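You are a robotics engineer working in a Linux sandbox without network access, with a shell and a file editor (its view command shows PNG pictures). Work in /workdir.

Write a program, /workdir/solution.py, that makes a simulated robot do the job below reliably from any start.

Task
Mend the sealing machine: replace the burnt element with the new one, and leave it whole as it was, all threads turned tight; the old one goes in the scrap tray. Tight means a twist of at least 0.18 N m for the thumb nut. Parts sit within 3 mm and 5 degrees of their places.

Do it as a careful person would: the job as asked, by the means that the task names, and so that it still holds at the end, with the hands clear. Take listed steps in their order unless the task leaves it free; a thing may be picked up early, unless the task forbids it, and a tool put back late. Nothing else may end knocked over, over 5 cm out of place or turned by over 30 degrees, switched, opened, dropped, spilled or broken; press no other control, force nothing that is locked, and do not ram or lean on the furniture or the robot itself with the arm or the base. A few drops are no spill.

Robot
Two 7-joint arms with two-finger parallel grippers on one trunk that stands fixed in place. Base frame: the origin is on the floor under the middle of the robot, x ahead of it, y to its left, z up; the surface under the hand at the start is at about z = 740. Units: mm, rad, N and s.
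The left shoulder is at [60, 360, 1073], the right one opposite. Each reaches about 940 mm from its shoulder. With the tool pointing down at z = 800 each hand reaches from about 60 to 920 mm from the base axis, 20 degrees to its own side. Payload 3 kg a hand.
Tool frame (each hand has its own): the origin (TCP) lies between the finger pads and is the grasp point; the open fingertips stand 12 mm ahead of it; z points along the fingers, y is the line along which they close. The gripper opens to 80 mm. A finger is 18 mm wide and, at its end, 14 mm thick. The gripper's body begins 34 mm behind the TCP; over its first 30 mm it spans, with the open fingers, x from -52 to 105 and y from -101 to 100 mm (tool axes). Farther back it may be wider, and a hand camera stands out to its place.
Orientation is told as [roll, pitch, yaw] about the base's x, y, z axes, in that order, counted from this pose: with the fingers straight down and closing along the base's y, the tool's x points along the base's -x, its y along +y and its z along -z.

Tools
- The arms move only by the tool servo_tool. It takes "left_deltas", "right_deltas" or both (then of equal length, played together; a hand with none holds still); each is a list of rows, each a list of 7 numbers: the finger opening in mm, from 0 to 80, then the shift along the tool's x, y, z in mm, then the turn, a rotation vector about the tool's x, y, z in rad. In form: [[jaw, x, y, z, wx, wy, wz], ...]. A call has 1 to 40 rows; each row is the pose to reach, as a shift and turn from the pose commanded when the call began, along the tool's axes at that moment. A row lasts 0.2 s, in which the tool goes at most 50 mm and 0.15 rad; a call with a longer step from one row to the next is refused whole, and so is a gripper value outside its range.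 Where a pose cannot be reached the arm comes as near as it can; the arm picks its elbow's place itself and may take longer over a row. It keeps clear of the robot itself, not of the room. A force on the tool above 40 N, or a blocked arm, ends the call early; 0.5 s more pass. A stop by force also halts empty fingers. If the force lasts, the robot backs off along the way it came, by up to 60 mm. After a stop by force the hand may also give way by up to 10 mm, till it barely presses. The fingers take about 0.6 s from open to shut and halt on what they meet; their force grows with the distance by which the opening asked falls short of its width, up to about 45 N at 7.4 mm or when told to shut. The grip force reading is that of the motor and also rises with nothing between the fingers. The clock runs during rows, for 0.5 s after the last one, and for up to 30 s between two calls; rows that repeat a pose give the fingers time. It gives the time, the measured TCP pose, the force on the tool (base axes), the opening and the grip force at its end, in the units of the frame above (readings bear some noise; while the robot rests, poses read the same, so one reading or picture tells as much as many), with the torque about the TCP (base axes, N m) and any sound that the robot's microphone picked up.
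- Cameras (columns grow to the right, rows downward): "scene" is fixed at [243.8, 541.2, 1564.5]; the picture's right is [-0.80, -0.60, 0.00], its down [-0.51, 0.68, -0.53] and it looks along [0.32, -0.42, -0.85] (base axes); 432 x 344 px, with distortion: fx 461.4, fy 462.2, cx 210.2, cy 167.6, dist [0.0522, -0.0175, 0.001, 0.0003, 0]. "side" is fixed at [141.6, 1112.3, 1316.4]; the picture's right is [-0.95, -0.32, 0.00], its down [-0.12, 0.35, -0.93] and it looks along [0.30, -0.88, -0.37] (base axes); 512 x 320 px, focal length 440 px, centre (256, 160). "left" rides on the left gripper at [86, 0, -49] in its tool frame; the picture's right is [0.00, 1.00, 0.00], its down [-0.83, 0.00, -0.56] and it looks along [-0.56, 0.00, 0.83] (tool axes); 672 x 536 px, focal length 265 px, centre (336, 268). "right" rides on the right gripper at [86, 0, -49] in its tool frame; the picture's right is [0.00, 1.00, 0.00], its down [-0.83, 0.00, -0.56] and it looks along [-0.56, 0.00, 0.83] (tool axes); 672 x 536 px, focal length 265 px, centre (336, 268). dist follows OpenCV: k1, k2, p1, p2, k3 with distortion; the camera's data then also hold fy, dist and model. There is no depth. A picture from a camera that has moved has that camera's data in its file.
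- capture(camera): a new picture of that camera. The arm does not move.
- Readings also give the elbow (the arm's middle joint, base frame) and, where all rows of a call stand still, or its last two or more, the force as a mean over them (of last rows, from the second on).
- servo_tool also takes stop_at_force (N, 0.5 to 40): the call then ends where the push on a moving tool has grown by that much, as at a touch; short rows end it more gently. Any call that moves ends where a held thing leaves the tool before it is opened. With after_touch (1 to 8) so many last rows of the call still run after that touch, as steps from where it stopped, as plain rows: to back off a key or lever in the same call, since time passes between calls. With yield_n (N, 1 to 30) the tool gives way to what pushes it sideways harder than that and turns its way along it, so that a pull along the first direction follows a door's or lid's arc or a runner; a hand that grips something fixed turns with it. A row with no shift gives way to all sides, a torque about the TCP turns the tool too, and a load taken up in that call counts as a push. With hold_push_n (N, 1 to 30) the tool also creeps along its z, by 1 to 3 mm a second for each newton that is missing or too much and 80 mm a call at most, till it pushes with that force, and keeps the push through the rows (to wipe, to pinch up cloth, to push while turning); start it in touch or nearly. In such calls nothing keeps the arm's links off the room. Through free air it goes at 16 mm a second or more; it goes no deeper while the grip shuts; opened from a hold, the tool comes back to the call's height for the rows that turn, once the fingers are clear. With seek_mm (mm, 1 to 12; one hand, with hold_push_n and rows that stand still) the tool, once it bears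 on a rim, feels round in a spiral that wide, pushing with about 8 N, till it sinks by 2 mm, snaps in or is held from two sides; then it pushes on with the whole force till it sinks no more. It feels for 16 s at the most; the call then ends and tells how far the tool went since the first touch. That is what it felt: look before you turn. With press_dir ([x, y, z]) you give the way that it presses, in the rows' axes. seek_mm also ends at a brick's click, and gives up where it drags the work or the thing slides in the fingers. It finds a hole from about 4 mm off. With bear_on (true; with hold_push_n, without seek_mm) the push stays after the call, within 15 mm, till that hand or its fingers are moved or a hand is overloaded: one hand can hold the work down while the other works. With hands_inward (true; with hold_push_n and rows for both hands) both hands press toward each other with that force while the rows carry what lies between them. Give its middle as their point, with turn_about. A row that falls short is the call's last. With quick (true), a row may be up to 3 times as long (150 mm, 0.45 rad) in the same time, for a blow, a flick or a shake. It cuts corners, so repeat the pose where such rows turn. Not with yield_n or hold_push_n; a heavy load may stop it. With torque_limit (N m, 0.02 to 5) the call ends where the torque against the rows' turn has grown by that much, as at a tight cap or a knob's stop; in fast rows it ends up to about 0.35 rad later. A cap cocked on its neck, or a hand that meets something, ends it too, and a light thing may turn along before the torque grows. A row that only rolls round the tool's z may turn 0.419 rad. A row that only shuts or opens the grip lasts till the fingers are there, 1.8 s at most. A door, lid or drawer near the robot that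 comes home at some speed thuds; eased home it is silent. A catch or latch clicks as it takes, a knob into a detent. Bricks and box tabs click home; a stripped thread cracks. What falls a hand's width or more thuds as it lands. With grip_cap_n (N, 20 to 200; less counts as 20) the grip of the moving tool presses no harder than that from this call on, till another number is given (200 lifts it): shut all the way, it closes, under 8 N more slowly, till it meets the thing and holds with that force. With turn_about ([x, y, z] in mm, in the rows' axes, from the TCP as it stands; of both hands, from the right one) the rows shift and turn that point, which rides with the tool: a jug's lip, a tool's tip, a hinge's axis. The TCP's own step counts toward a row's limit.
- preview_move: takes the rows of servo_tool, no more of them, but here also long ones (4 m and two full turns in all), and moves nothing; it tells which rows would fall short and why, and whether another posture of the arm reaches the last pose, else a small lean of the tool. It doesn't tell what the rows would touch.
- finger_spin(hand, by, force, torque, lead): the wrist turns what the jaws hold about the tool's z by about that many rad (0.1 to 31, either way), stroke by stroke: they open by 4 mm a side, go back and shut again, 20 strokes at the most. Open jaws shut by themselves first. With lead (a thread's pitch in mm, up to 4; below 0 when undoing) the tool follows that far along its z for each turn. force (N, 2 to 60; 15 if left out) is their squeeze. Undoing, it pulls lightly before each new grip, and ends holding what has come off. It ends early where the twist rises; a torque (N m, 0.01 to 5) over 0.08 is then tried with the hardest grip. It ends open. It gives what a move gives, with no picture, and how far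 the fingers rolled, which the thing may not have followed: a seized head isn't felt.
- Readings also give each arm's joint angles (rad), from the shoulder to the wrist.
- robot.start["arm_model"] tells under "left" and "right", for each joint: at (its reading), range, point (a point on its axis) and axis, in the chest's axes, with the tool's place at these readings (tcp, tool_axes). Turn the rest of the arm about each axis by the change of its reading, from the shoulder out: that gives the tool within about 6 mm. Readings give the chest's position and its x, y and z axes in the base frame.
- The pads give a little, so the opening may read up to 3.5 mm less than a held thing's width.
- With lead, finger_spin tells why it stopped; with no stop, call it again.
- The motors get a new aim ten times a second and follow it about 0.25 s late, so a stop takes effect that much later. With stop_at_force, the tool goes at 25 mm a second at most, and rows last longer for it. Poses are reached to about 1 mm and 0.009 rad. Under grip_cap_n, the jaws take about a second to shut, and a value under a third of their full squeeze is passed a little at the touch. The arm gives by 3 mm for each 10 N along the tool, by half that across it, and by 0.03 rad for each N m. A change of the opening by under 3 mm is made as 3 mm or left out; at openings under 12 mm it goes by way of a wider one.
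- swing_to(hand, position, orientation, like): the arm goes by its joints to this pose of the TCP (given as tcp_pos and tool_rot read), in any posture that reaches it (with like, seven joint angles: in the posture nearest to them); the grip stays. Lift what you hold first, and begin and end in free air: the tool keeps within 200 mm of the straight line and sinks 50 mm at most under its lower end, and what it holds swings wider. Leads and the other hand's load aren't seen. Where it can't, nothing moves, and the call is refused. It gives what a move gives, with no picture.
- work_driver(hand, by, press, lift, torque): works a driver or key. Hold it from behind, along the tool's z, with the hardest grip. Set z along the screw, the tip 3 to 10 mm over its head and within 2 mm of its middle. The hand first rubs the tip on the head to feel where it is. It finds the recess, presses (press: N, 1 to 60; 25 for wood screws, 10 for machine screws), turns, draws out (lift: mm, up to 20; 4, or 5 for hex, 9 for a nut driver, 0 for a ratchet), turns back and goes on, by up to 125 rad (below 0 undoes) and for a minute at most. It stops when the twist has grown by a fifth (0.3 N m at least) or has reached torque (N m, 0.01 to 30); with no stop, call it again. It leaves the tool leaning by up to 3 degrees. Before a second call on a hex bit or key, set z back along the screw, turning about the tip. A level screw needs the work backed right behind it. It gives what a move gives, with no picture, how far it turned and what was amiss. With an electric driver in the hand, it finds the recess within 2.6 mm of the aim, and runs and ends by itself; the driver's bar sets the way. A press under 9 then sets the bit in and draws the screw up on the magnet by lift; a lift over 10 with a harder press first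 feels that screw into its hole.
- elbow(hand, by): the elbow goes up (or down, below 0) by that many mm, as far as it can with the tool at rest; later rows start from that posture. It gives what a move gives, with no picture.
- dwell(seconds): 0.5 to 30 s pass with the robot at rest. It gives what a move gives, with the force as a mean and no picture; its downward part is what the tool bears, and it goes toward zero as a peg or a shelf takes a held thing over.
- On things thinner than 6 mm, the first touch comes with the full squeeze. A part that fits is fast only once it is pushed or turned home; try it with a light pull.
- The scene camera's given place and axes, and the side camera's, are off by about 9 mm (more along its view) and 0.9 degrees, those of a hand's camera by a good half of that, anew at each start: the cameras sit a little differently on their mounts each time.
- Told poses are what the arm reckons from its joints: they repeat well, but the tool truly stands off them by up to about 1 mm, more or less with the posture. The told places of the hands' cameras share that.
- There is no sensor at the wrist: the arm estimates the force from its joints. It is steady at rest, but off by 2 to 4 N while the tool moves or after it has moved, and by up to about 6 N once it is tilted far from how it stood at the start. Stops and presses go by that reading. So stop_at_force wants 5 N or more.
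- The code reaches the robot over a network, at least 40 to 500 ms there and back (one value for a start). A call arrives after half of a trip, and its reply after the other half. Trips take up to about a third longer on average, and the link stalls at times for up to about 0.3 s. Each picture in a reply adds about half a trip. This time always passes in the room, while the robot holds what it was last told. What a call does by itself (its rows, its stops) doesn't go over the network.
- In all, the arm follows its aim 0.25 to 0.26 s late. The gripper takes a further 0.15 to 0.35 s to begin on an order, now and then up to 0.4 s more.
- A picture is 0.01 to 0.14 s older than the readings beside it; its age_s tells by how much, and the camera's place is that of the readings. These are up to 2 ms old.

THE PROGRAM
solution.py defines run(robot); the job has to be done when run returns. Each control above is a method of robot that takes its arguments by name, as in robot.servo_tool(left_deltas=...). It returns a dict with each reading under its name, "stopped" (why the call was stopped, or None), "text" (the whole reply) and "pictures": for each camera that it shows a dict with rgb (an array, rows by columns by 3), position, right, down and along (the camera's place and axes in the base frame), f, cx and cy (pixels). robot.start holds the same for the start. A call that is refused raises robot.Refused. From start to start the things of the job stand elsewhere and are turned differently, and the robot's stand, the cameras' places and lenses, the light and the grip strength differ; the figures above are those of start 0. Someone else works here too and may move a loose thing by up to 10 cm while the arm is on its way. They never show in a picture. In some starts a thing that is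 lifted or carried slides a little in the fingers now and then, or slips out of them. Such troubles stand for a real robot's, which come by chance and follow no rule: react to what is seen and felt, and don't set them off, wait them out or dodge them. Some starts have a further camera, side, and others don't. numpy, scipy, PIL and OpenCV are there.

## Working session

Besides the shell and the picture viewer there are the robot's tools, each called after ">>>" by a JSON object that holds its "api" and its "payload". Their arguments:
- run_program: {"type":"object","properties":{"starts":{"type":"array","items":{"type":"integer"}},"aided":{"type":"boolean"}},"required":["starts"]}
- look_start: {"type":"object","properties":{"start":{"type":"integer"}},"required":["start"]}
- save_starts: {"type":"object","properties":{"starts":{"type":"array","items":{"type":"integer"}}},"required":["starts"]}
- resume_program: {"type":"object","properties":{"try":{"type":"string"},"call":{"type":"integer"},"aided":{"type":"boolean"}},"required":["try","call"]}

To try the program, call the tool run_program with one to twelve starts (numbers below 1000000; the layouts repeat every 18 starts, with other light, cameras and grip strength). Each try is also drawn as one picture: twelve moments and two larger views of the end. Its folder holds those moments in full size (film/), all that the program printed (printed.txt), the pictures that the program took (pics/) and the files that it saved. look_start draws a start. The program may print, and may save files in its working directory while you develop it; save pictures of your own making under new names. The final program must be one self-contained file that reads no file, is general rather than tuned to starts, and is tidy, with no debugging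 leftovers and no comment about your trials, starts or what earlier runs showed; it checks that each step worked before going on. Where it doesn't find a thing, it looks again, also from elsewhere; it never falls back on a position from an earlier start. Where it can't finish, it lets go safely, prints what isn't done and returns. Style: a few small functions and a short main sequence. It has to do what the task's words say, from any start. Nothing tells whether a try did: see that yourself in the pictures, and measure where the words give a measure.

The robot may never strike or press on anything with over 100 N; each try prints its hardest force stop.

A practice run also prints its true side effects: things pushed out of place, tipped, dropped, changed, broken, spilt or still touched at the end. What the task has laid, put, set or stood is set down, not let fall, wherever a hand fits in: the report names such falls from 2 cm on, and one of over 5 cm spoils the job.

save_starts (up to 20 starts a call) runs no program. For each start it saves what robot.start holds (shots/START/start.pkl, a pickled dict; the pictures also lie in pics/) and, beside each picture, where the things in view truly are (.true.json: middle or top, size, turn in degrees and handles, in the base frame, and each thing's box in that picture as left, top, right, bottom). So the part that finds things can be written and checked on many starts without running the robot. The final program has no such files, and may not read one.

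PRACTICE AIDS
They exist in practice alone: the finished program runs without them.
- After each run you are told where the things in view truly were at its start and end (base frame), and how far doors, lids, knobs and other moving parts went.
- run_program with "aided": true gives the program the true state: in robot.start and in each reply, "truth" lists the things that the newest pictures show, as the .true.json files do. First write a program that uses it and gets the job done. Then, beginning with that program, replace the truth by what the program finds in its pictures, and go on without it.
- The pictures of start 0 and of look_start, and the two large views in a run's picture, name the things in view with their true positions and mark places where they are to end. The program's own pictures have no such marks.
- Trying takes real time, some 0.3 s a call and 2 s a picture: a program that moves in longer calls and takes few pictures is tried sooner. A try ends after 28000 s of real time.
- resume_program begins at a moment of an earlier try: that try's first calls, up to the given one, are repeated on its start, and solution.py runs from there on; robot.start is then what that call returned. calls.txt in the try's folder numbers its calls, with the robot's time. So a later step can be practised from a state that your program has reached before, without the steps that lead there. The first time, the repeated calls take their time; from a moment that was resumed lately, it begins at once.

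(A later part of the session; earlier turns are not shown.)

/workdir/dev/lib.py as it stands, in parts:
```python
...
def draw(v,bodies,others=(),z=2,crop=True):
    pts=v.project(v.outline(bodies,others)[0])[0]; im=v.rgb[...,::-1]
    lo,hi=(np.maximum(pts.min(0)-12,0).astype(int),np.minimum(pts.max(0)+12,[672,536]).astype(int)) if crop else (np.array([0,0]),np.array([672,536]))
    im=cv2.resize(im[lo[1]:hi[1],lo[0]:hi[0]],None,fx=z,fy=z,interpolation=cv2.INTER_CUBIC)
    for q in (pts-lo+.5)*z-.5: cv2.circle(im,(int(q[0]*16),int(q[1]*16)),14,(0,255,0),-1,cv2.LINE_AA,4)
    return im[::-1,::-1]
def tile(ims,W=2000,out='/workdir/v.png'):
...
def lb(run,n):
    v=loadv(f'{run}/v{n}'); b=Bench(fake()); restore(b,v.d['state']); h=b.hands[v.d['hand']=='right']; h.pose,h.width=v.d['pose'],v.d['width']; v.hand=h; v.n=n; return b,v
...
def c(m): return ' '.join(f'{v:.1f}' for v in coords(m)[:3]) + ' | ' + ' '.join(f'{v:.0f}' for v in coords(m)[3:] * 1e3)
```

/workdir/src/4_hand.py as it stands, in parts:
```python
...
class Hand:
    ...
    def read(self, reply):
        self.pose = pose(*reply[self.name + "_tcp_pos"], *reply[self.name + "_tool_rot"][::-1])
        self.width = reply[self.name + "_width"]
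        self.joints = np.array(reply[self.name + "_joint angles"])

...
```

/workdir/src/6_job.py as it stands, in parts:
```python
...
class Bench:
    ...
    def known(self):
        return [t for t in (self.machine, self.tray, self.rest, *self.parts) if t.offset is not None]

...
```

>>> {"api": "run_program", "payload": {"starts": [34,35,36,37,38,39,40,41,42,43], "aided": true}}

```text
start 34: the program ran to its end; ended at 1684 s after 613 calls; force stops 0; side effects: none; picture: runs/034_start34/film.png
truly, at the start (base frame, mm): sealing machine middle [626.0, 4.0, 795.0], turned -138.0 degrees; new element middle [648.0, 341.0, 760.0], turned -18.0 degrees; tape cover middle [645.0, 12.0, 804.0], turned -138.0 degrees; clamp frame middle [645.0, 12.0, 805.0], turned -138.0 degrees; press arm middle [635.0, 4.0, 834.0], turned -138.0 degrees; thumb nut middle [732.0, 90.0, 809.0], turned -138.0 degrees; thumb nut middle [558.0, -65.0, 809.0], turned -138.0 degrees; burnt element middle [645.0, 12.0, 802.0], turned -138.0 degrees; scrap tray top [620.0, -250.0, 744.0], turned 103.0 degrees; spares rest middle [648.0, 341.0, 748.0], turned -108.0 degrees; scrap tray middle [620.0, -250.0, 752.0], turned -77.0 degrees; leaflet middle [909.0, 153.0, 873.0], turned -92.0 degrees
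truly, at the end (base frame, mm): sealing machine middle [625.0, 3.0, 795.0], turned -138.0 degrees; new element middle [645.0, 12.0, 802.0], turned -138.0 degrees; tape cover middle [644.0, 12.0, 804.0], turned -138.0 degrees; clamp frame middle [644.0, 11.0, 805.0], turned -138.0 degrees; press arm middle [634.0, 4.0, 834.0], turned -138.0 degrees; thumb nut middle [731.0, 90.0, 809.0], turned -5.0 degrees; burnt element middle [612.0, -253.0, 748.0], turned -167.0 degrees; scrap tray top [620.0, -250.0, 744.0], turned 103.0 degrees; scrap tray middle [620.0, -250.0, 752.0], turned -77.0 degrees
Trying again: the press arm does not sit right.

start 35: the program ran to its end; ended at 1517 s after 609 calls; force stops 0; side effects: none; picture: runs/034_start35/film.png
truly, at the start (base frame, mm): sealing machine middle [469.0, -8.0, 795.0], turned -101.0 degrees; new element middle [479.0, 366.0, 760.0], turned -13.0 degrees; tape cover middle [479.0, 10.0, 804.0], turned -101.0 degrees; clamp frame middle [479.0, 10.0, 805.0], turned -101.0 degrees; press arm middle [477.0, -3.0, 834.0], turned -101.0 degrees; thumb nut middle [502.0, 125.0, 809.0], turned -101.0 degrees; thumb nut middle [456.0, -105.0, 809.0], turned -101.0 degrees; burnt element middle [479.0, 10.0, 802.0], turned -101.0 degrees; scrap tray top [548.0, -251.0, 744.0], turned 90.0 degrees; spares rest middle [479.0, 366.0, 748.0], turned -103.0 degrees; leaflet middle [810.0, 44.0, 873.0], turned -74.0 degrees; scrap tray middle [548.0, -251.0, 752.0], turned -90.0 degrees
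truly, at the end (base frame, mm): sealing machine middle [466.0, -8.0, 795.0], turned -101.0 degrees; new element middle [476.0, 10.0, 802.0], turned -101.0 degrees; tape cover middle [476.0, 9.0, 804.0], turned -101.0 degrees; clamp frame middle [477.0, 11.0, 805.0], turned -101.0 degrees; press arm middle [472.0, -2.0, 834.0], turned -101.0 degrees; thumb nut middle [499.0, 125.0, 809.0], turned 36.0 degrees; thumb nut middle [452.0, -105.0, 808.0], turned -35.0 degrees; burnt element middle [550.0, -252.0, 748.0], turned 180.0 degrees; scrap tray top [548.0, -251.0, 744.0], turned 90.0 degrees; spares rest middle [479.0, 366.0, 748.0], turned -103.0 degrees; scrap tray middle [548.0, -251.0, 752.0], turned -90.0 degrees
Trying again: the clamp frame is not where it was.

start 36: the program ran to its end; ended at 1409 s after 567 calls; force stops 0; side effects: none; picture: runs/034_start36/film.png
truly, at the start (base frame, mm): sealing machine middle [559.0, 18.0, 795.0], turned -116.0 degrees; new element middle [471.0, 330.0, 760.0], turned -15.0 degrees; tape cover middle [574.0, 33.0, 804.0], turned -116.0 degrees; clamp frame middle [574.0, 33.0, 805.0], turned -116.0 degrees; press arm middle [568.0, 22.0, 834.0], turned -117.0 degrees; thumb nut middle [626.0, 138.0, 809.0], turned -116.0 degrees; thumb nut middle [522.0, -71.0, 809.0], turned -116.0 degrees; burnt element middle [574.0, 33.0, 802.0], turned -116.0 degrees; scrap tray top [545.0, -249.0, 744.0], turned 90.0 degrees; scrap tray middle [545.0, -249.0, 752.0], turned -90.0 degrees; spares rest middle [471.0, 330.0, 748.0], turned -105.0 degrees; leaflet middle [834.0, 22.0, 873.0], turned -89.0 degrees
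truly, at the end (base frame, mm): sealing machine middle [559.0, 18.0, 795.0], turned -117.0 degrees; new element middle [574.0, 33.0, 802.0], turned -117.0 degrees; tape cover middle [574.0, 32.0, 804.0], turned -117.0 degrees; clamp frame middle [574.0, 32.0, 805.0], turned -117.0 degrees; press arm middle [567.0, 21.0, 834.0], turned -117.0 degrees; thumb nut middle [626.0, 137.0, 809.0], turned 32.0 degrees; thumb nut middle [521.0, -72.0, 808.0], turned -124.0 degrees; burnt element middle [535.0, -250.0, 748.0], turned -180.0 degrees; scrap tray top [545.0, -249.0, 744.0], turned 90.0 degrees; spares rest middle [471.0, 330.0, 748.0], turned -105.0 degrees; scrap tray middle [545.0, -249.0, 752.0], turned -90.0 degrees

start 37: the program ran to its end; ended at 2060 s after 897 calls; force stops 0; side effects: none; picture: runs/034_start37/film.png
truly, at the start (base frame, mm): sealing machine middle [467.0, -80.0, 795.0], turned -66.0 degrees; new element middle [506.0, 235.0, 760.0], turned -3.0 degrees; tape cover middle [464.0, -59.0, 804.0], turned -66.0 degrees; clamp frame middle [464.0, -59.0, 805.0], turned -66.0 degrees; press arm middle [469.0, -71.0, 834.0], turned -66.0 degrees; thumb nut middle [416.0, 48.0, 809.0], turned -66.0 degrees; thumb nut middle [512.0, -166.0, 809.0], turned -66.0 degrees; burnt element middle [464.0, -59.0, 802.0], turned -66.0 degrees; scrap tray top [544.0, -316.0, 744.0], turned 90.0 degrees; spares rest middle [506.0, 235.0, 748.0], turned -93.0 degrees; scrap tray middle [544.0, -316.0, 752.0], turned -90.0 degrees; leaflet middle [824.0, -21.0, 873.0], turned -103.0 degrees
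truly, at the end (base frame, mm): sealing machine middle [466.0, -80.0, 795.0], turned -66.0 degrees; new element middle [464.0, -59.0, 802.0], turned 114.0 degrees; tape cover middle [465.0, -59.0, 804.0], turned -66.0 degrees; clamp frame middle [464.0, -58.0, 805.0], turned -66.0 degrees; press arm middle [469.0, -71.0, 834.0], turned -66.0 degrees; thumb nut middle [416.0, 48.0, 809.0], turned 90.0 degrees; thumb nut middle [512.0, -166.0, 808.0], turned -4.0 degrees; burnt element middle [556.0, -316.0, 748.0], turned 180.0 degrees; scrap tray top [544.0, -316.0, 744.0], turned 90.0 degrees; scrap tray middle [544.0, -316.0, 752.0], turned -90.0 degrees; spares rest middle [506.0, 235.0, 748.0], turned -93.0 degrees
Trying again: a part slipped out of the right hand.
Trying again: the press arm does not sit right.
Trying again: the press arm does not go down.
Trying again: the press arm does not sit right.
Trying again: the press arm does not go down.

start 38: the program ran to its end; ended at 1938 s after 771 calls; force stops 0; side effects: none; picture: runs/034_start38/film.png
truly, at the start (base frame, mm): sealing machine middle [572.0, 37.0, 795.0], turned -122.0 degrees; new element middle [579.0, 363.0, 760.0], turned 27.0 degrees; tape cover middle [587.0, 51.0, 804.0], turned -122.0 degrees; clamp frame middle [587.0, 51.0, 805.0], turned -122.0 degrees; press arm middle [581.0, 40.0, 834.0], turned -122.0 degrees; thumb nut middle [649.0, 150.0, 809.0], turned -122.0 degrees; thumb nut middle [526.0, -48.0, 809.0], turned -122.0 degrees; burnt element middle [587.0, 51.0, 802.0], turned -122.0 degrees; scrap tray top [656.0, -251.0, 744.0], turned 87.0 degrees; scrap tray middle [656.0, -251.0, 752.0], turned -93.0 degrees; spares rest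 middle [579.0, 363.0, 748.0], turned -63.0 degrees; leaflet middle [904.0, 43.0, 873.0], turned -83.0 degrees
truly, at the end (base frame, mm): sealing machine middle [573.0, 42.0, 795.0], turned -122.0 degrees; new element middle [589.0, 55.0, 802.0], turned -122.0 degrees; tape cover middle [589.0, 55.0, 804.0], turned -122.0 degrees; clamp frame middle [590.0, 56.0, 805.0], turned -122.0 degrees; press arm middle [743.0, -458.0, 760.0], turned 154.0 degrees; thumb nut middle [651.0, 154.0, 809.0], turned 31.0 degrees; thumb nut middle [526.0, -43.0, 808.0], turned -81.0 degrees; burnt element middle [670.0, -253.0, 748.0], turned 177.0 degrees; scrap tray top [656.0, -251.0, 744.0], turned 87.0 degrees; spares rest middle [579.0, 363.0, 748.0], turned -63.0 degrees
Trying again: the scrap tray is not seen clearly.
Trying again: the machine is not seen clearly.
Trying again: the machine is not seen clearly.
Trying again: the press arm is not where it was.
Trying again: the press arm has swung in the fingers.
Trying again: the press arm is not where it was.
Trying again: the press arm is not to be seen.
Trying again: the press arm is not to be seen.
Trying again: the press arm is not to be seen.
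Trying again: the press arm is not to be seen.
Stopped: the press arm is not to be seen. Not done: refit the press arm

start 39: the program ran to its end; ended at 1536 s after 583 calls; force stops 0; side effects: none; picture: runs/034_start39/film.png
truly, at the start (base frame, mm): sealing machine middle [601.0, 2.0, 795.0], turned -99.0 degrees; new element middle [547.0, 340.0, 760.0], turned 4.0 degrees; tape cover middle [610.0, 21.0, 804.0], turned -99.0 degrees; clamp frame middle [610.0, 21.0, 805.0], turned -99.0 degrees; press arm middle [608.0, 8.0, 834.0], turned -99.0 degrees; thumb nut middle [628.0, 137.0, 809.0], turned -99.0 degrees; thumb nut middle [592.0, -94.0, 809.0], turned -99.0 degrees; burnt element middle [610.0, 21.0, 802.0], turned -99.0 degrees; scrap tray top [542.0, -248.0, 744.0], turned 88.0 degrees; spares rest middle [547.0, 340.0, 748.0], turned -86.0 degrees; scrap tray middle [542.0, -248.0, 752.0], turned -92.0 degrees; leaflet middle [823.0, 44.0, 873.0], turned -84.0 degrees
truly, at the end (base frame, mm): sealing machine middle [600.0, 3.0, 795.0], turned -99.0 degrees; new element middle [609.0, 22.0, 802.0], turned -99.0 degrees; tape cover middle [610.0, 22.0, 804.0], turned -99.0 degrees; clamp frame middle [610.0, 22.0, 805.0], turned -99.0 degrees; press arm middle [607.0, 9.0, 834.0], turned -99.0 degrees; thumb nut middle [628.0, 137.0, 809.0], turned 31.0 degrees; thumb nut middle [590.0, -93.0, 808.0], turned -45.0 degrees; burnt element middle [530.0, -246.0, 748.0], turned -2.0 degrees; scrap tray top [542.0, -248.0, 744.0], turned 88.0 degrees; spares rest middle [547.0, 340.0, 748.0], turned -86.0 degrees; scrap tray middle [542.0, -248.0, 752.0], turned -92.0 degrees
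Trying again: the tape cover is not where it was.

start 40: the program ran to its end; ended at 1426 s after 567 calls; force stops 0; side effects: none; picture: runs/034_start40/film.png
truly, at the start (base frame, mm): sealing machine middle [648.0, 54.0, 795.0], turned -133.0 degrees; new element middle [671.0, 373.0, 760.0], turned -21.0 degrees; tape cover middle [666.0, 65.0, 804.0], turned -133.0 degrees; clamp frame middle [666.0, 65.0, 805.0], turned -133.0 degrees; press arm middle [657.0, 55.0, 834.0], turned -133.0 degrees; thumb nut middle [746.0, 150.0, 809.0], turned -133.0 degrees; thumb nut middle [587.0, -21.0, 809.0], turned -133.0 degrees; burnt element middle [666.0, 65.0, 802.0], turned -133.0 degrees; scrap tray top [650.0, -236.0, 744.0], turned 78.0 degrees; spares rest middle [671.0, 373.0, 748.0], turned -111.0 degrees; scrap tray middle [650.0, -236.0, 752.0], turned -102.0 degrees; leaflet middle [922.0, 111.0, 873.0], turned -86.0 degrees; tea towel middle [774.0, 619.0, 763.0], its own corners [[837.0, 721.0, 774.0], [722.0, 703.0, 741.0], [767.0, 572.0, 798.0], [871.0, 556.0, 745.0]], 26% lying open
truly, at the end (base frame, mm): sealing machine middle [649.0, 54.0, 795.0], turned -133.0 degrees; new element middle [667.0, 64.0, 802.0], turned -133.0 degrees; tape cover middle [668.0, 64.0, 804.0], turned -133.0 degrees; clamp frame middle [668.0, 64.0, 805.0], turned -133.0 degrees; press arm middle [658.0, 54.0, 834.0], turned -133.0 degrees; thumb nut middle [746.0, 150.0, 809.0], turned 29.0 degrees; thumb nut middle [587.0, -22.0, 808.0], turned -73.0 degrees; burnt element middle [647.0, -236.0, 748.0], turned 168.0 degrees; scrap tray top [650.0, -236.0, 744.0], turned 78.0 degrees
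truly, parts that move: yellow shop tray front wall turns from 90 (shut) to 0 (open) degrees: 0 at the start, 0 to 0 on the way, 0 at the end

start 41: the program ran to its end; ended at 1643 s after 639 calls; force stops 0; side effects: none; picture: runs/034_start41/film.png
truly, at the start (base frame, mm): sealing machine middle [416.0, 94.0, 795.0], turned -98.0 degrees; new element middle [379.0, 352.0, 760.0], turned -20.0 degrees; tape cover middle [424.0, 113.0, 804.0], turned -98.0 degrees; clamp frame middle [424.0, 113.0, 805.0], turned -98.0 degrees; press arm middle [423.0, 101.0, 834.0], turned -98.0 degrees; thumb nut middle [440.0, 229.0, 809.0], turned -98.0 degrees; thumb nut middle [408.0, -2.0, 809.0], turned -98.0 degrees; burnt element middle [424.0, 113.0, 802.0], turned -98.0 degrees; scrap tray top [450.0, -226.0, 744.0], turned 67.0 degrees; spares rest middle [379.0, 352.0, 748.0], turned -110.0 degrees; leaflet middle [723.0, 24.0, 873.0], turned -85.0 degrees; scrap tray middle [450.0, -226.0, 752.0], turned -113.0 degrees
truly, at the end (base frame, mm): sealing machine middle [416.0, 94.0, 795.0], turned -98.0 degrees; new element middle [425.0, 113.0, 802.0], turned 82.0 degrees; tape cover middle [426.0, 112.0, 804.0], turned -98.0 degrees; clamp frame middle [425.0, 114.0, 805.0], turned -98.0 degrees; press arm middle [422.0, 100.0, 834.0], turned -98.0 degrees; thumb nut middle [440.0, 229.0, 809.0], turned -1.0 degrees; thumb nut middle [409.0, -3.0, 808.0], turned -29.0 degrees; burnt element middle [451.0, -228.0, 748.0], turned 157.0 degrees; scrap tray top [450.0, -226.0, 744.0], turned 67.0 degrees; spares rest middle [379.0, 352.0, 748.0], turned -110.0 degrees; scrap tray middle [450.0, -226.0, 752.0], turned -113.0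 degrees
Trying again: the tape cover is not where it was.

start 42: the program ran to its end; ended at 1572 s after 574 calls; force stops 0; side effects: none; picture: runs/034_start42/film.png
truly, at the start (base frame, mm): sealing machine middle [585.0, -12.0, 795.0], turned -109.0 degrees; new element middle [599.0, 244.0, 760.0], turned -8.0 degrees; tape cover middle [597.0, 5.0, 804.0], turned -109.0 degrees; clamp frame middle [597.0, 5.0, 805.0], turned -109.0 degrees; press arm middle [593.0, -8.0, 834.0], turned -109.0 degrees; thumb nut middle [636.0, 115.0, 809.0], turned -109.0 degrees; thumb nut middle [558.0, -106.0, 809.0], turned -109.0 degrees; burnt element middle [597.0, 5.0, 802.0], turned -109.0 degrees; scrap tray top [552.0, -324.0, 744.0], turned 104.0 degrees; scrap tray middle [552.0, -324.0, 752.0], turned -76.0 degrees; spares rest middle [599.0, 244.0, 748.0], turned -98.0 degrees; leaflet middle [845.0, -84.0, 873.0], turned -85.0 degrees; tea towel middle [724.0, 520.0, 763.0], its own corners [[786.0, 622.0, 774.0], [672.0, 603.0, 741.0], [717.0, 473.0, 798.0], [820.0, 456.0, 745.0]], 26% lying open
truly, at the end (base frame, mm): sealing machine middle [584.0, -12.0, 795.0], turned -109.0 degrees; new element middle [597.0, 5.0, 802.0], turned 71.0 degrees; tape cover middle [597.0, 4.0, 804.0], turned -109.0 degrees; clamp frame middle [597.0, 6.0, 805.0], turned -109.0 degrees; press arm middle [591.0, -7.0, 834.0], turned -109.0 degrees; thumb nut middle [635.0, 115.0, 809.0], turned 21.0 degrees; thumb nut middle [557.0, -105.0, 808.0], turned -115.0 degrees; burnt element middle [541.0, -328.0, 748.0], turned -166.0 degrees; scrap tray top [552.0, -324.0, 744.0], turned 104.0 degrees; scrap tray middle [552.0, -324.0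, 752.0], turned -76.0 degrees; spares rest middle [599.0, 244.0, 748.0], turned -98.0 degrees

start 43: the program ran to its end; ended at 1951 s after 789 calls; force stops 0; side effects: none; picture: runs/034_start43/film.png
truly, at the start (base frame, mm): sealing machine middle [548.0, 14.0, 795.0], turned -115.0 degrees; new element middle [541.0, 326.0, 760.0], turned -4.0 degrees; tape cover middle [562.0, 30.0, 804.0], turned -115.0 degrees; clamp frame middle [562.0, 30.0, 805.0], turned -115.0 degrees; press arm middle [557.0, 18.0, 834.0], turned -115.0 degrees; thumb nut middle [612.0, 136.0, 809.0], turned -115.0 degrees; thumb nut middle [513.0, -77.0, 809.0], turned -115.0 degrees; burnt element middle [562.0, 30.0, 802.0], turned -115.0 degrees; scrap tray top [512.0, -224.0, 744.0], turned 88.0 degrees; scrap tray middle [512.0, -224.0, 752.0], turned -92.0 degrees; leaflet middle [806.0, 79.0, 873.0], turned -88.0 degrees; spares rest middle [541.0, 326.0, 748.0], turned -94.0 degrees
truly, at the end (base frame, mm): sealing machine middle [546.0, 15.0, 795.0], turned -115.0 degrees; new element middle [560.0, 30.0, 802.0], turned -115.0 degrees; tape cover middle [560.0, 30.0, 804.0], turned -115.0 degrees; clamp frame middle [561.0, 30.0, 805.0], turned -115.0 degrees; press arm middle [555.0, 18.0, 834.0], turned -116.0 degrees; thumb nut middle [610.0, 136.0, 809.0], turned 28.0 degrees; thumb nut middle [510.0, -75.0, 808.0], turned -117.0 degrees; burnt element middle [521.0, -224.0, 748.0], turned 179.0 degrees; scrap tray top [512.0, -224.0, 744.0], turned 88.0 degrees; spares rest middle [541.0, 326.0, 748.0], turned -94.0 degrees; scrap tray middle [512.0, -224.0, 752.0], turned -92.0 degrees
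Trying again: the clamp frame is not where it was.
Trying again: the press arm does not sit right.
Trying again: the press arm does not go down.
Trying again: the press arm does not sit right.
Trying again: the press arm does not sit right.
```

```bash
cd /workdir; for s in 34 37 43; do echo "=== $s"; awk '/== refit press arm/{f=1} f' runs/034_start$s/log.txt | grep -v " n3 \|swing\|machine s3" | grep "FIT\|TROUBLE\|stopped\|n39" | cut -c1-150 | awk '{$1=$1};1' | head -48; done
```

```text
=== 34
FIT v103 machine s1 q0.63 at 644.0 12.0 798.1 | -2409 1 -1 d -0.0 -0.7 0.0 | 4 0 -0
FIT v103 machine s1 q0.63 at 644.0 12.0 798.1 | -2409 1 -1 d -0.0 -0.7 0.0 | 4 0 -0
FIT v104 press arm s3 q0.94 at 736.5 -379.3 739.7 | 278 -1 -0 d 0.6 -0.1 -0.1 | -0 -0 -0
FIT v104 press arm s3 q0.91 at 736.6 -379.3 739.7 | 278 -2 -0 d 0.1 -0.0 -0.1 | -0 -0 -0
FIT v105 press arm s3 q0.93 at 737.7 -379.0 739.2 | 277 -4 -0 d 1.1 -0.1 -0.4 | -1 -2 0
FIT v106 press arm s3 q0.92 at 737.7 -379.0 739.4 | 275 -2 -0 d 0.1 -0.0 0.2 | -2 2 -0
FIT v107 press arm s2 q0.90 at 642.1 11.2 874.2 | 739 -9 -6 d -0.2 -0.2 0.3 | 4 -4 1
FIT v108 press arm s2 q0.87 at 644.4 11.6 849.0 | 730 0 3 d -0.1 0.0 0.0 | -0 -1 0
c556 t1568 r n39 {'stop_at_force': 12} [640.0, 8.7, 852.9] [0.728, 0.008, -0.004] w 31.9 F [-2.0, -3.0, -3.6] Tz -0.17 j3 0.082 ey -228
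c557 t1572 r n28 {'stop_at_force': 6} [640.4, 9.2, 838.8] [0.728, 0.016, -0.003] w 31.9 F [0.4, -2.0, -2.7] Tz 0.05 j3 0.08 ey -225 X stopped in row
FIT v109 machine s1 q0.59 at 644.0 12.0 798.3 | -2409 -0 -0 d -0.0 -0.1 0.0 | 0 0 0
FIT v109 machine s20 q0.16 at 635.7 4.1 798.9 | 731 -7 5 d 26.7 -1.1 0.9 | -19 -7 5
FIT v109 machine s1 q0.30 at 635.5 4.3 798.7 | 734 -7 5 d 0.1 0.3 -0.2 | 3 0 -0
FIT v109 machine s20 q0.48 at 644.4 11.7 799.7 | -2412 5 -3 d 1.3 1.0 1.7 | -20 5 -3
FIT v109 machine s1 q0.64 at 644.2 11.9 799.5 | -2411 5 -3 d 0.0 -0.2 -0.2 | 1 0 -0
FIT v109 machine s20 q0.10 at 670.5 36.3 793.7 | 721 -4 -4 d 16.8 -1.1 -4.3 | -29 -4 -4
FIT v109 machine s1 q0.15 at 670.6 36.0 793.7 | 721 -4 -4 d -0.0 -0.3 0.0 | 0 0 0
FIT v109 machine s20 q0.13 at 697.4 59.8 798.0 | -2409 -0 -9 d -13.0 1.9 0.0 | -17 -0 -9
FIT v109 machine s1 q0.13 at 697.4 59.9 798.1 | -2409 -1 -9 d -0.1 -0.1 0.0 | -0 -0 0
FIT v109 machine s20 q0.16 at 579.6 -46.2 799.2 | 730 -3 3 d -16.7 -0.6 1.2 | -20 -3 3
FIT v109 machine s1 q0.37 at 579.5 -46.0 799.0 | 731 -2 3 d 0.0 0.2 -0.2 | 1 0 -0
FIT v109 machine s20 q0.23 at 627.9 -2.8 798.0 | -2408 4 -12 d -8.7 1.4 -0.0 | -16 4 -12
FIT v109 machine s1 q0.20 at 627.7 -2.9 798.0 | -2410 4 -12 d 0.3 -0.1 0.0 | -2 0 1
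FIT v109 machine s20 q0.48 at 644.4 11.7 800.1 | -2411 7 2 d -0.1 0.5 1.9 | -3 7 2
FIT v109 machine s1 q0.63 at 644.3 11.7 800.0 | -2411 7 2 d 0.0 -0.1 -0.1 | 1 0 -0
FIT v109 machine s1 q0.60 at 644.0 12.0 798.3 | -2409 -0 -0 d -0.1 -0.1 0.0 | 0 0 0
FIT v109 press arm s3 q0.62 at 642.0 9.8 810.9 | 737 -1 -0 d -3.0 -0.3 -0.1 | 4 -1 -0
!! TROUBLE refit the press arm does not sit right
FIT v111 machine s1 q0.65 at 644.0 11.9 797.9 | -2408 1 0 d -0.3 0.0 -0.0 | -0 1 0
FIT v111 machine s1 q0.65 at 644.0 11.9 797.9 | -2408 2 0 d -0.2 -0.0 0.0 | -0 1 0
FIT v112 machine s1 q0.56 at 644.0 12.0 798.1 | -2408 0 -0 d -0.0 -0.0 0.1 | 1 -0 -0
FIT v112 machine s20 q0.47 at 621.0 -11.9 789.3 | 732 3 3 d 9.3 -2.6 -8.7 | -18 3 3
FIT v112 machine s1 q0.41 at 620.9 -11.9 789.3 | 732 3 3 d -0.1 0.0 0.0 | 0 0 0
FIT v112 machine s20 q0.58 at 644.1 11.9 798.3 | -2409 1 -1 d -2.9 0.5 0.3 | -17 1 -1
FIT v112 machine s1 q0.59 at 644.0 12.0 798.3 | -2408 1 -1 d -0.0 -0.1 0.0 | 1 -0 0
FIT v112 machine s20 q0.14 at 654.2 21.5 800.7 | 708 6 -9 d -3.2 0.2 2.7 | 8 6 -9
FIT v112 machine s1 q0.15 at 654.6 21.1 800.8 | 718 6 -9 d 0.1 -0.6 0.0 | 10 -0 -0
FIT v112 machine s20 q0.14 at 683.8 47.7 797.8 | -2408 0 -3 d 3.2 -1.6 -0.2 | 33 0 -3
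FIT v112 machine s1 q0.15 at 683.8 47.8 797.9 | -2408 0 -3 d -0.0 -0.0 0.1 | 0 -0 -0
FIT v112 machine s20 q0.19 at 584.9 -41.2 798.9 | 732 4 7 d -5.2 -0.5 0.9 | -18 4 7
FIT v112 machine s1 q0.33 at 584.9 -41.2 798.8 | 732 4 7 d 0.0 -0.0 -0.2 | 1 0 -0
FIT v112 machine s20 q0.26 at 619.2 -9.5 801.4 | -2411 -5 -9 d -2.0 0.2 3.4 | -20 -5 -9
FIT v112 machine s1 q0.14 at 619.4 -9.7 801.3 | -2405 -5 -9 d 0.0 0.3 -0.1 | 6 0 0
FIT v112 machine s20 q0.58 at 644.1 11.9 798.3 | -2409 1 -2 d 0.0 0.1 0.2 | -1 1 -2
FIT v112 machine s1 q0.59 at 644.0 12.0 798.3 | -2409 1 -2 d 0.0 -0.1 0.0 | 1 -0 0
FIT v112 machine s1 q0.56 at 644.0 12.0 798.1 | -2408 0 -0 d -0.0 -0.1 0.1 | 1 -0 -0
FIT v112 press arm s3 q0.63 at 642.0 9.7 810.8 | 737 -1 -0 d -0.1 -0.0 -0.1 | -1 -1 -0
FIT v113 press arm s3 q0.60 at 642.2 8.6 810.5 | 734 -2 -0 d -0.6 -1.0 -0.4 | -3 -1 0
=== 37
FIT v103 machine s1 q0.63 at 462.6 -58.7 797.9 | -1129 -1 -1 d 0.0 -0.7 -0.0 | 4 -0 -0
FIT v103 machine s1 q0.63 at 462.6 -58.7 797.9 | -1129 -1 -1 d -0.0 -0.6 -0.0 | 4 -0 0
FIT v104 press arm s3 q0.69 at 581.9 -466.8 739.7 | 7 -1 -0 d 1.0 0.2 -0.1 | -0 -0 -0
FIT v104 press arm s3 q0.94 at 583.3 -466.7 739.7 | 7 -2 -0 d 1.4 0.0 -0.0 | 0 -1 -0
FIT v105 press arm s3 q0.85 at 584.9 -466.7 739.3 | 7 -4 -0 d 1.6 0.1 -0.4 | -1 -2 -0
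FIT v106 press arm s3 q0.90 at 584.9 -466.5 739.2 | 4 -4 -0 d 0.1 0.2 -0.1 | -3 -0 -0
c585 t1423 r n7 [579.2, -466.2, 861.0] [0.007, -0.006, -0.005] w 0.0 F [-1.4, 0.7, -0.8] Tz -0.04 j3 -0.148 ey -380 X stopped in row 4 (right hand)
!! TROUBLE take a part slipped out of the right hand
!! TROUBLE refit a part slipped out of the right hand
FIT v108 press arm s3 q0.63 at 583.1 -453.3 740.2 | 138 -5 -24 d -0.0 0.0 0.0 | 0 -0 0
FIT v111 press arm s2 q0.50 at 583.3 -453.6 875.7 | 147 7 -22 d -0.1 -0.3 0.3 | 9 15 1
FIT v111 press arm s6 q0.92 at 586.2 -452.9 874.1 | 153 -0 5 d -1.2 -0.0 -1.4 | 16 157 30
FIT v111 press arm s6 q0.92 at 584.0 -453.6 874.1 | 154 -1 -7 d 0.5 -0.4 -1.3 | 16 7 16
FIT v112 press arm s2 q0.93 at 562.7 -446.0 873.9 | 31 -5 1 d -0.0 0.1 0.3 | 1 -2 -0
FIT v113 press arm s2 q0.94 at 562.5 -447.3 777.8 | 24 -1 -2 d 0.1 -0.0 -0.3 | -0 -0 0
c624 t1526 r n40 {'stop_at_force': 6} [562.2, -445.4, 765.3] [0.007, -0.009, -0.017] w 31.9 F [-0.6, 1.3, -2.9] Tz 0.02 j3 -0.031 ey -392 X stopped
FIT v114 press arm s3 q0.90 at 563.1 -447.2 739.9 | 26 -0 0 d 0.4 -1.1 -0.1 | 1 -0 0
FIT v114 press arm s3 q0.95 at 563.2 -447.2 739.8 | 26 -1 -0 d 0.1 0.0 -0.1 | 0 -0 -0
FIT v116 machine s1 q0.64 at 462.2 -58.5 798.0 | -1129 -2 -0 d -0.0 -0.7 -0.1 | 4 -1 0
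FIT v116 machine s1 q0.62 at 462.2 -58.6 798.0 | -1129 -2 -0 d -0.0 -0.7 -0.0 | 4 -1 0
FIT v117 press arm s3 q0.90 at 563.4 -447.4 739.8 | 26 -1 -0 d 0.2 -0.2 -0.1 | -0 -0 -0
FIT v117 press arm s3 q0.89 at 563.4 -447.4 739.7 | 26 -2 -0 d 0.1 0.0 -0.1 | -0 -0 -0
FIT v118 press arm s3 q0.89 at 564.8 -447.0 739.3 | 24 -3 -0 d 1.4 0.3 -0.4 | -1 -2 -0
FIT v119 press arm s3 q0.93 at 564.7 -446.6 739.0 | 22 -4 -0 d -0.1 0.4 -0.3 | -2 -1 0
FIT v120 press arm s2 q0.91 at 463.3 -59.1 873.9 | 2029 -3 -2 d -0.0 -0.8 -0.0 | 16 -9 2
FIT v121 press arm s2 q0.91 at 462.7 -58.7 849.7 | 2013 -5 -2 d -0.0 0.1 0.2 | 1 -3 -0
c663 t1598 r n39 {'stop_at_force': 12} [463.0, -62.5, 852.9] [2.002, 0.01, 0.002] w 31.9 F [-1.3, 1.0, -2.3] Tz 0.17 j3 0.129 ey -275
c670 t1610 r n28 {'stop_at_force': 6} [463.8, -62.7, 840.4] [1.991, 0.021, -0.003] w 31.9 F [1.7, 3.5, -1.4] Tz 0.6 j3 0.117 ey -270 X stopped in ro
FIT v122 machine s1 q0.35 at 463.5 -61.0 798.2 | -1129 -0 -1 d -0.7 -0.5 -0.2 | -3 0 0
FIT v122 machine s20 q0.24 at 476.8 -95.1 807.0 | 2013 6 -4 d 5.8 3.1 9.0 | 13 6 -4
FIT v122 machine s1 q0.43 at 476.9 -95.1 807.0 | 2012 7 -4 d -0.0 -0.1 -0.0 | -1 0 0
FIT v122 machine s20 q0.38 at 464.1 -61.4 798.3 | -1131 6 -8 d -2.1 -1.1 0.3 | 11 6 -8
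FIT v122 machine s1 q0.34 at 463.7 -61.1 798.1 | -1129 6 -8 d -0.4 -0.2 -0.2 | 2 0 -0
FIT v122 machine s20 q0.18 at 455.4 -46.3 794.6 | 2011 -3 -22 d 16.1 2.1 -3.4 | 11 -3 -22
FIT v122 machine s1 q0.24 at 455.5 -46.3 794.6 | 2011 -3 -22 d -0.0 -0.1 0.0 | -0 -0 -0
FIT v122 machine s20 q0.23 at 450.9 -33.4 798.5 | -1132 4 -8 d 9.8 -1.2 0.5 | 10 4 -8
FIT v122 machine s1 q0.25 at 450.8 -33.5 798.5 | -1132 4 -8 d 0.1 -0.2 -0.1 | 0 0 0
FIT v122 machine s20 q0.20 at 497.1 -131.6 797.6 | 2013 -1 10 d 0.4 -0.2 -0.4 | 13 -1 10
FIT v122 machine s1 q0.34 at 497.1 -131.7 797.6 | 2013 -1 10 d -0.0 0.0 -0.0 | 1 0 -0
FIT v122 machine s20 q0.25 at 471.8 -77.5 799.3 | -1128 -2 -4 d -20.5 -0.6 1.3 | 14 -2 -4
FIT v122 machine s1 q0.25 at 471.5 -78.4 799.0 | -1130 -1 -4 d 0.6 -0.6 -0.2 | -2 1 -0
FIT v122 machine s20 q0.37 at 462.7 -62.0 797.2 | -1118 10 7 d 0.6 -1.1 -1.0 | 12 10 7
FIT v122 machine s1 q0.36 at 463.6 -61.3 797.2 | -1125 10 6 d -0.2 1.0 0.0 | -7 0 -0
FIT v123 machine s1 q0.71 at 464.8 -58.4 798.0 | -1131 -0 -1 d 0.1 0.0 -0.0 | -0 -0 -0
FIT v124 machine s1 q0.34 at 463.6 -61.0 798.0 | -1130 1 0 d -0.6 -0.2 -0.1 | 2 0 1
FIT v124 machine s20 q0.22 at 478.9 -95.3 795.2 | 2008 -11 -14 d 4.7 1.3 -2.8 | 8 -11 -14
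FIT v124 machine s1 q0.58 at 480.0 -94.9 795.3 | 2016 -10 -14 d -0.1 -1.1 0.1 | 8 0 -0
FIT v124 machine s20 q0.40 at 463.0 -61.6 797.7 | -1121 13 15 d -2.4 -2.1 -0.3 | 21 13 15
=== 43
FIT v112 machine s1 q0.70 at 559.4 32.0 798.3 | -2013 -1 0 d -0.1 -0.7 0.1 | 4 -1 0
FIT v112 machine s1 q0.70 at 559.4 32.0 798.3 | -2013 -1 0 d -0.1 -0.7 0.1 | 4 -1 0
FIT v113 press arm s3 q0.92 at 581.4 -381.3 739.8 | 84 -1 -0 d 0.5 0.3 -0.0 | -0 -0 -0
FIT v113 press arm s3 q0.93 at 581.6 -381.3 739.8 | 84 -1 -0 d 0.1 0.0 -0.0 | 0 -0 -0
FIT v114 press arm s3 q0.91 at 582.5 -381.3 739.4 | 82 -3 -0 d 1.0 -0.2 -0.4 | -2 -2 -0
FIT v115 press arm s3 q0.88 at 582.3 -380.8 739.4 | 81 -2 -0 d -0.1 0.6 -0.0 | -1 1 -0
FIT v116 press arm s2 q0.96 at 557.5 33.8 874.4 | 1133 5 -1 d -0.2 0.9 -0.3 | -2 4 -2
FIT v117 press arm s2 q0.95 at 558.9 32.2 849.1 | 1134 5 -1 d -0.1 0.0 -0.1 | 0 1 -0
c596 t1580 r n39 {'stop_at_force': 12} [558.2, 27.2, 853.0] [1.131, -0.007, -0.005] w 31.9 F [-2.1, 0.2, -0.9] Tz -0.02 j3 0.134 ey -232
c599 t1588 r n27 {'stop_at_force': 6} [558.3, 27.6, 836.0] [1.131, -0.005, -0.006] w 31.9 F [-3.4, -0.8, -0.8] Tz -0.12 j3 0.129 ey -228 X stopped i
FIT v118 machine s1 q0.65 at 559.3 32.0 798.1 | -2013 -1 0 d -0.2 -0.2 0.0 | 1 -1 0
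FIT v118 machine s1 q0.65 at 559.3 32.0 798.1 | -2013 -1 -0 d -0.2 -0.4 0.0 | 3 -1 0
FIT v118 press arm s3 q0.51 at 558.5 28.8 811.0 | 1132 -0 0 d -3.2 -0.6 0.0 | 3 -0 0
FIT v118 press arm s4 q0.63 at 558.7 27.9 814.3 | 1135 16 -2 d -4.0 -1.2 3.3 | 6 16 -2
!! TROUBLE refit the press arm does not sit right
FIT v120 machine s1 q0.75 at 559.4 32.0 798.2 | -2012 -2 1 d 0.0 -0.0 0.0 | 0 -0 0
FIT v120 machine s1 q0.75 at 559.4 32.0 798.2 | -2012 -2 1 d 0.0 -0.0 0.0 | 0 -0 0
FIT v121 machine s1 q0.75 at 559.4 32.0 798.1 | -2013 -1 1 d 0.1 -0.1 0.0 | 0 -0 0
FIT v121 machine s1 q0.75 at 559.4 32.0 798.1 | -2013 -1 1 d 0.1 -0.1 0.0 | 0 -0 0
FIT v121 press arm s3 q0.63 at 558.8 28.1 814.3 | 1135 16 -2 d 0.2 0.0 0.0 | -0 -0 -0
FIT v122 press arm s3 q0.64 at 558.9 28.7 814.0 | 1134 16 -2 d 0.6 0.1 -0.3 | -1 -1 0
FIT v123 press arm s3 q0.45 at 559.9 28.2 814.3 | 1142 17 -2 d 0.0 -1.1 0.3 | 8 1 0
FIT v123 press arm s4 q0.82 at 558.2 29.2 810.4 | 1132 1 -2 d 0.3 0.9 -3.5 | -3 -15 -1
FIT v124 press arm s2 q0.96 at 558.7 33.1 870.9 | 1130 3 -7 d 0.0 0.9 -0.4 | -4 3 -2
FIT v125 press arm s2 q0.94 at 559.5 32.7 848.7 | 1126 7 -0 d 0.0 -0.0 0.1 | 4 9 0
c637 t1656 r n39 {'stop_at_force': 12} [558.5, 27.4, 857.7] [1.129, -0.012, 0.007] w 31.9 F [-1.4, -0.6, -2.8] Tz -0.04 j3 0.162 ey -237
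c639 t1661 r n29 {'stop_at_force': 6} [557.4, 26.0, 847.9] [1.13, -0.014, 0.002] w 31.9 F [-0.8, 1.1, -0.9] Tz -0.14 j3 0.157 ey -235 X stopped in r
!! TROUBLE set_down the press arm does not go down
!! TROUBLE refit the press arm does not go down
FIT v126 press arm s2 q0.95 at 579.0 -393.5 870.2 | 133 3 2 d -0.0 0.0 -0.2 | -2 3 -0
FIT v127 press arm s2 q0.94 at 579.7 -392.7 778.0 | 142 4 2 d 0.0 0.1 -0.1 | 0 0 -0
c651 t1692 r n40 {'stop_at_force': 6} [574.5, -394.5, 768.2] [0.142, -0.021, -0.002] w 31.9 F [-2.9, -0.6, -1.7] Tz -0.08 j3 -0.021 ey -371 X stoppe
FIT v128 press arm s3 q0.98 at 581.3 -393.3 740.0 | 142 -1 -0 d 1.5 -0.7 -0.0 | 2 -1 -0
FIT v128 press arm s3 q0.98 at 581.6 -393.2 739.9 | 142 -1 -0 d 0.3 -0.0 -0.1 | 0 -0 -0
FIT v130 machine s1 q0.69 at 559.2 32.0 798.2 | -2013 -1 1 d -0.1 -0.7 0.1 | 4 -1 1
FIT v130 machine s1 q0.71 at 559.2 32.0 798.2 | -2013 -1 1 d -0.2 -0.7 0.1 | 4 -0 1
FIT v131 press arm s3 q0.97 at 582.0 -393.0 739.8 | 142 -1 -0 d 0.5 0.2 -0.1 | -0 -0 -0
FIT v131 press arm s3 q0.92 at 582.2 -393.0 739.8 | 142 -2 -0 d 0.2 -0.0 -0.1 | -0 -0 -0
FIT v132 press arm s3 q0.93 at 582.7 -392.9 739.3 | 141 -3 -0 d 0.5 -0.0 -0.4 | -1 -2 -0
FIT v133 press arm s3 q0.96 at 582.7 -392.6 739.3 | 140 -1 -0 d 0.1 0.3 -0.0 | -1 2 -0
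FIT v134 press arm s2 q0.95 at 559.5 33.8 875.4 | 1125 -2 -3 d 0.0 0.9 0.0 | -2 0 -2
FIT v135 press arm s2 q0.96 at 558.7 32.2 848.5 | 1132 4 1 d -0.0 0.0 -0.0 | 0 -0 -0
c689 t1768 r n39 {'stop_at_force': 12} [558.2, 27.4, 852.3] [1.131, -0.002, 0.005] w 31.9 F [-0.9, 0.6, -2.1] Tz -0.09 j3 0.162 ey -235
c690 t1773 r n27 {'stop_at_force': 6} [558.9, 27.6, 835.1] [1.131, -0.002, 0.005] w 31.9 F [0.0, 0.6, -1.2] Tz -0.24 j3 0.159 ey -231 X stopped in r
FIT v136 machine s1 q0.74 at 559.5 31.9 798.2 | -2013 -1 1 d -0.2 -0.6 0.0 | 4 -1 1
FIT v136 machine s1 q0.74 at 559.5 31.9 798.2 | -2013 -1 1 d -0.2 -0.6 0.0 | 4 -1 1
FIT v136 press arm s3 q0.61 at 559.0 28.7 811.0 | 1130 -0 0 d -3.1 -0.9 0.0 | 1 -0 0
!! TROUBLE refit the press arm does not sit right
```

```bash
cd /workdir; cat > /tmp/a.py <<'E'
exec(open('/workdir/dev/lib.py').read())
ims=[]
for run,n in [('034_start43',112),('034_start43',136),('034_start37',122)]:
    b,v=lb(run,n)
    print(n,c(b.machine.pose),c(b.arm.offset),[(t['name'][:5],t['centre'],t['tilt']) for t in v.truth if t['name'] in('press arm','sealing machine','clamp frame') and 'centre' in t])
    things=[b.machine]+([b.arm] if b.arm.carrier else [])
    im=draw(v,[(t.pose,t.solids) for t in things],[(t.pose,t.solids) for t in b.known() if t not in things],z=3,crop=False)
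    raw=cv2.resize(v.rgb[::-1,::-1,::-1],None,fx=3,fy=3,interpolation=cv2.INTER_CUBIC)
    ims.append(im[500:,660:1360])
tile(ims,W=2200)
E
python3 /tmp/a.py
```

```text
112 560.1 30.8 798.0 | -2019 0 0 580.9 -381.6 739.8 | 84 -1 -0 [('seali', [546.0, 15.0, 795.0], 0), ('clamp', [561.0, 30.0, 805.0], 0), ('press', [567.0, -383.0, 763.0], 0)]
136 559.2 32.0 798.0 | -2013 0 0 0.0 -0.0 13.0 | 3142 0 0 [('seali', [546.0, 15.0, 795.0], 0), ('clamp', [561.0, 30.0, 805.0], 0), ('press', [555.0, 18.0, 834.0], 0)]
122 462.2 -58.6 798.0 | -1129 0 0 0.0 0.0 13.0 | 3142 0 0 [('seali', [466.0, -80.0, 795.0], 0), ('clamp', [464.0, -58.0, 805.0], 0), ('press', [469.0, -75.0, 839.0], 3)]
```

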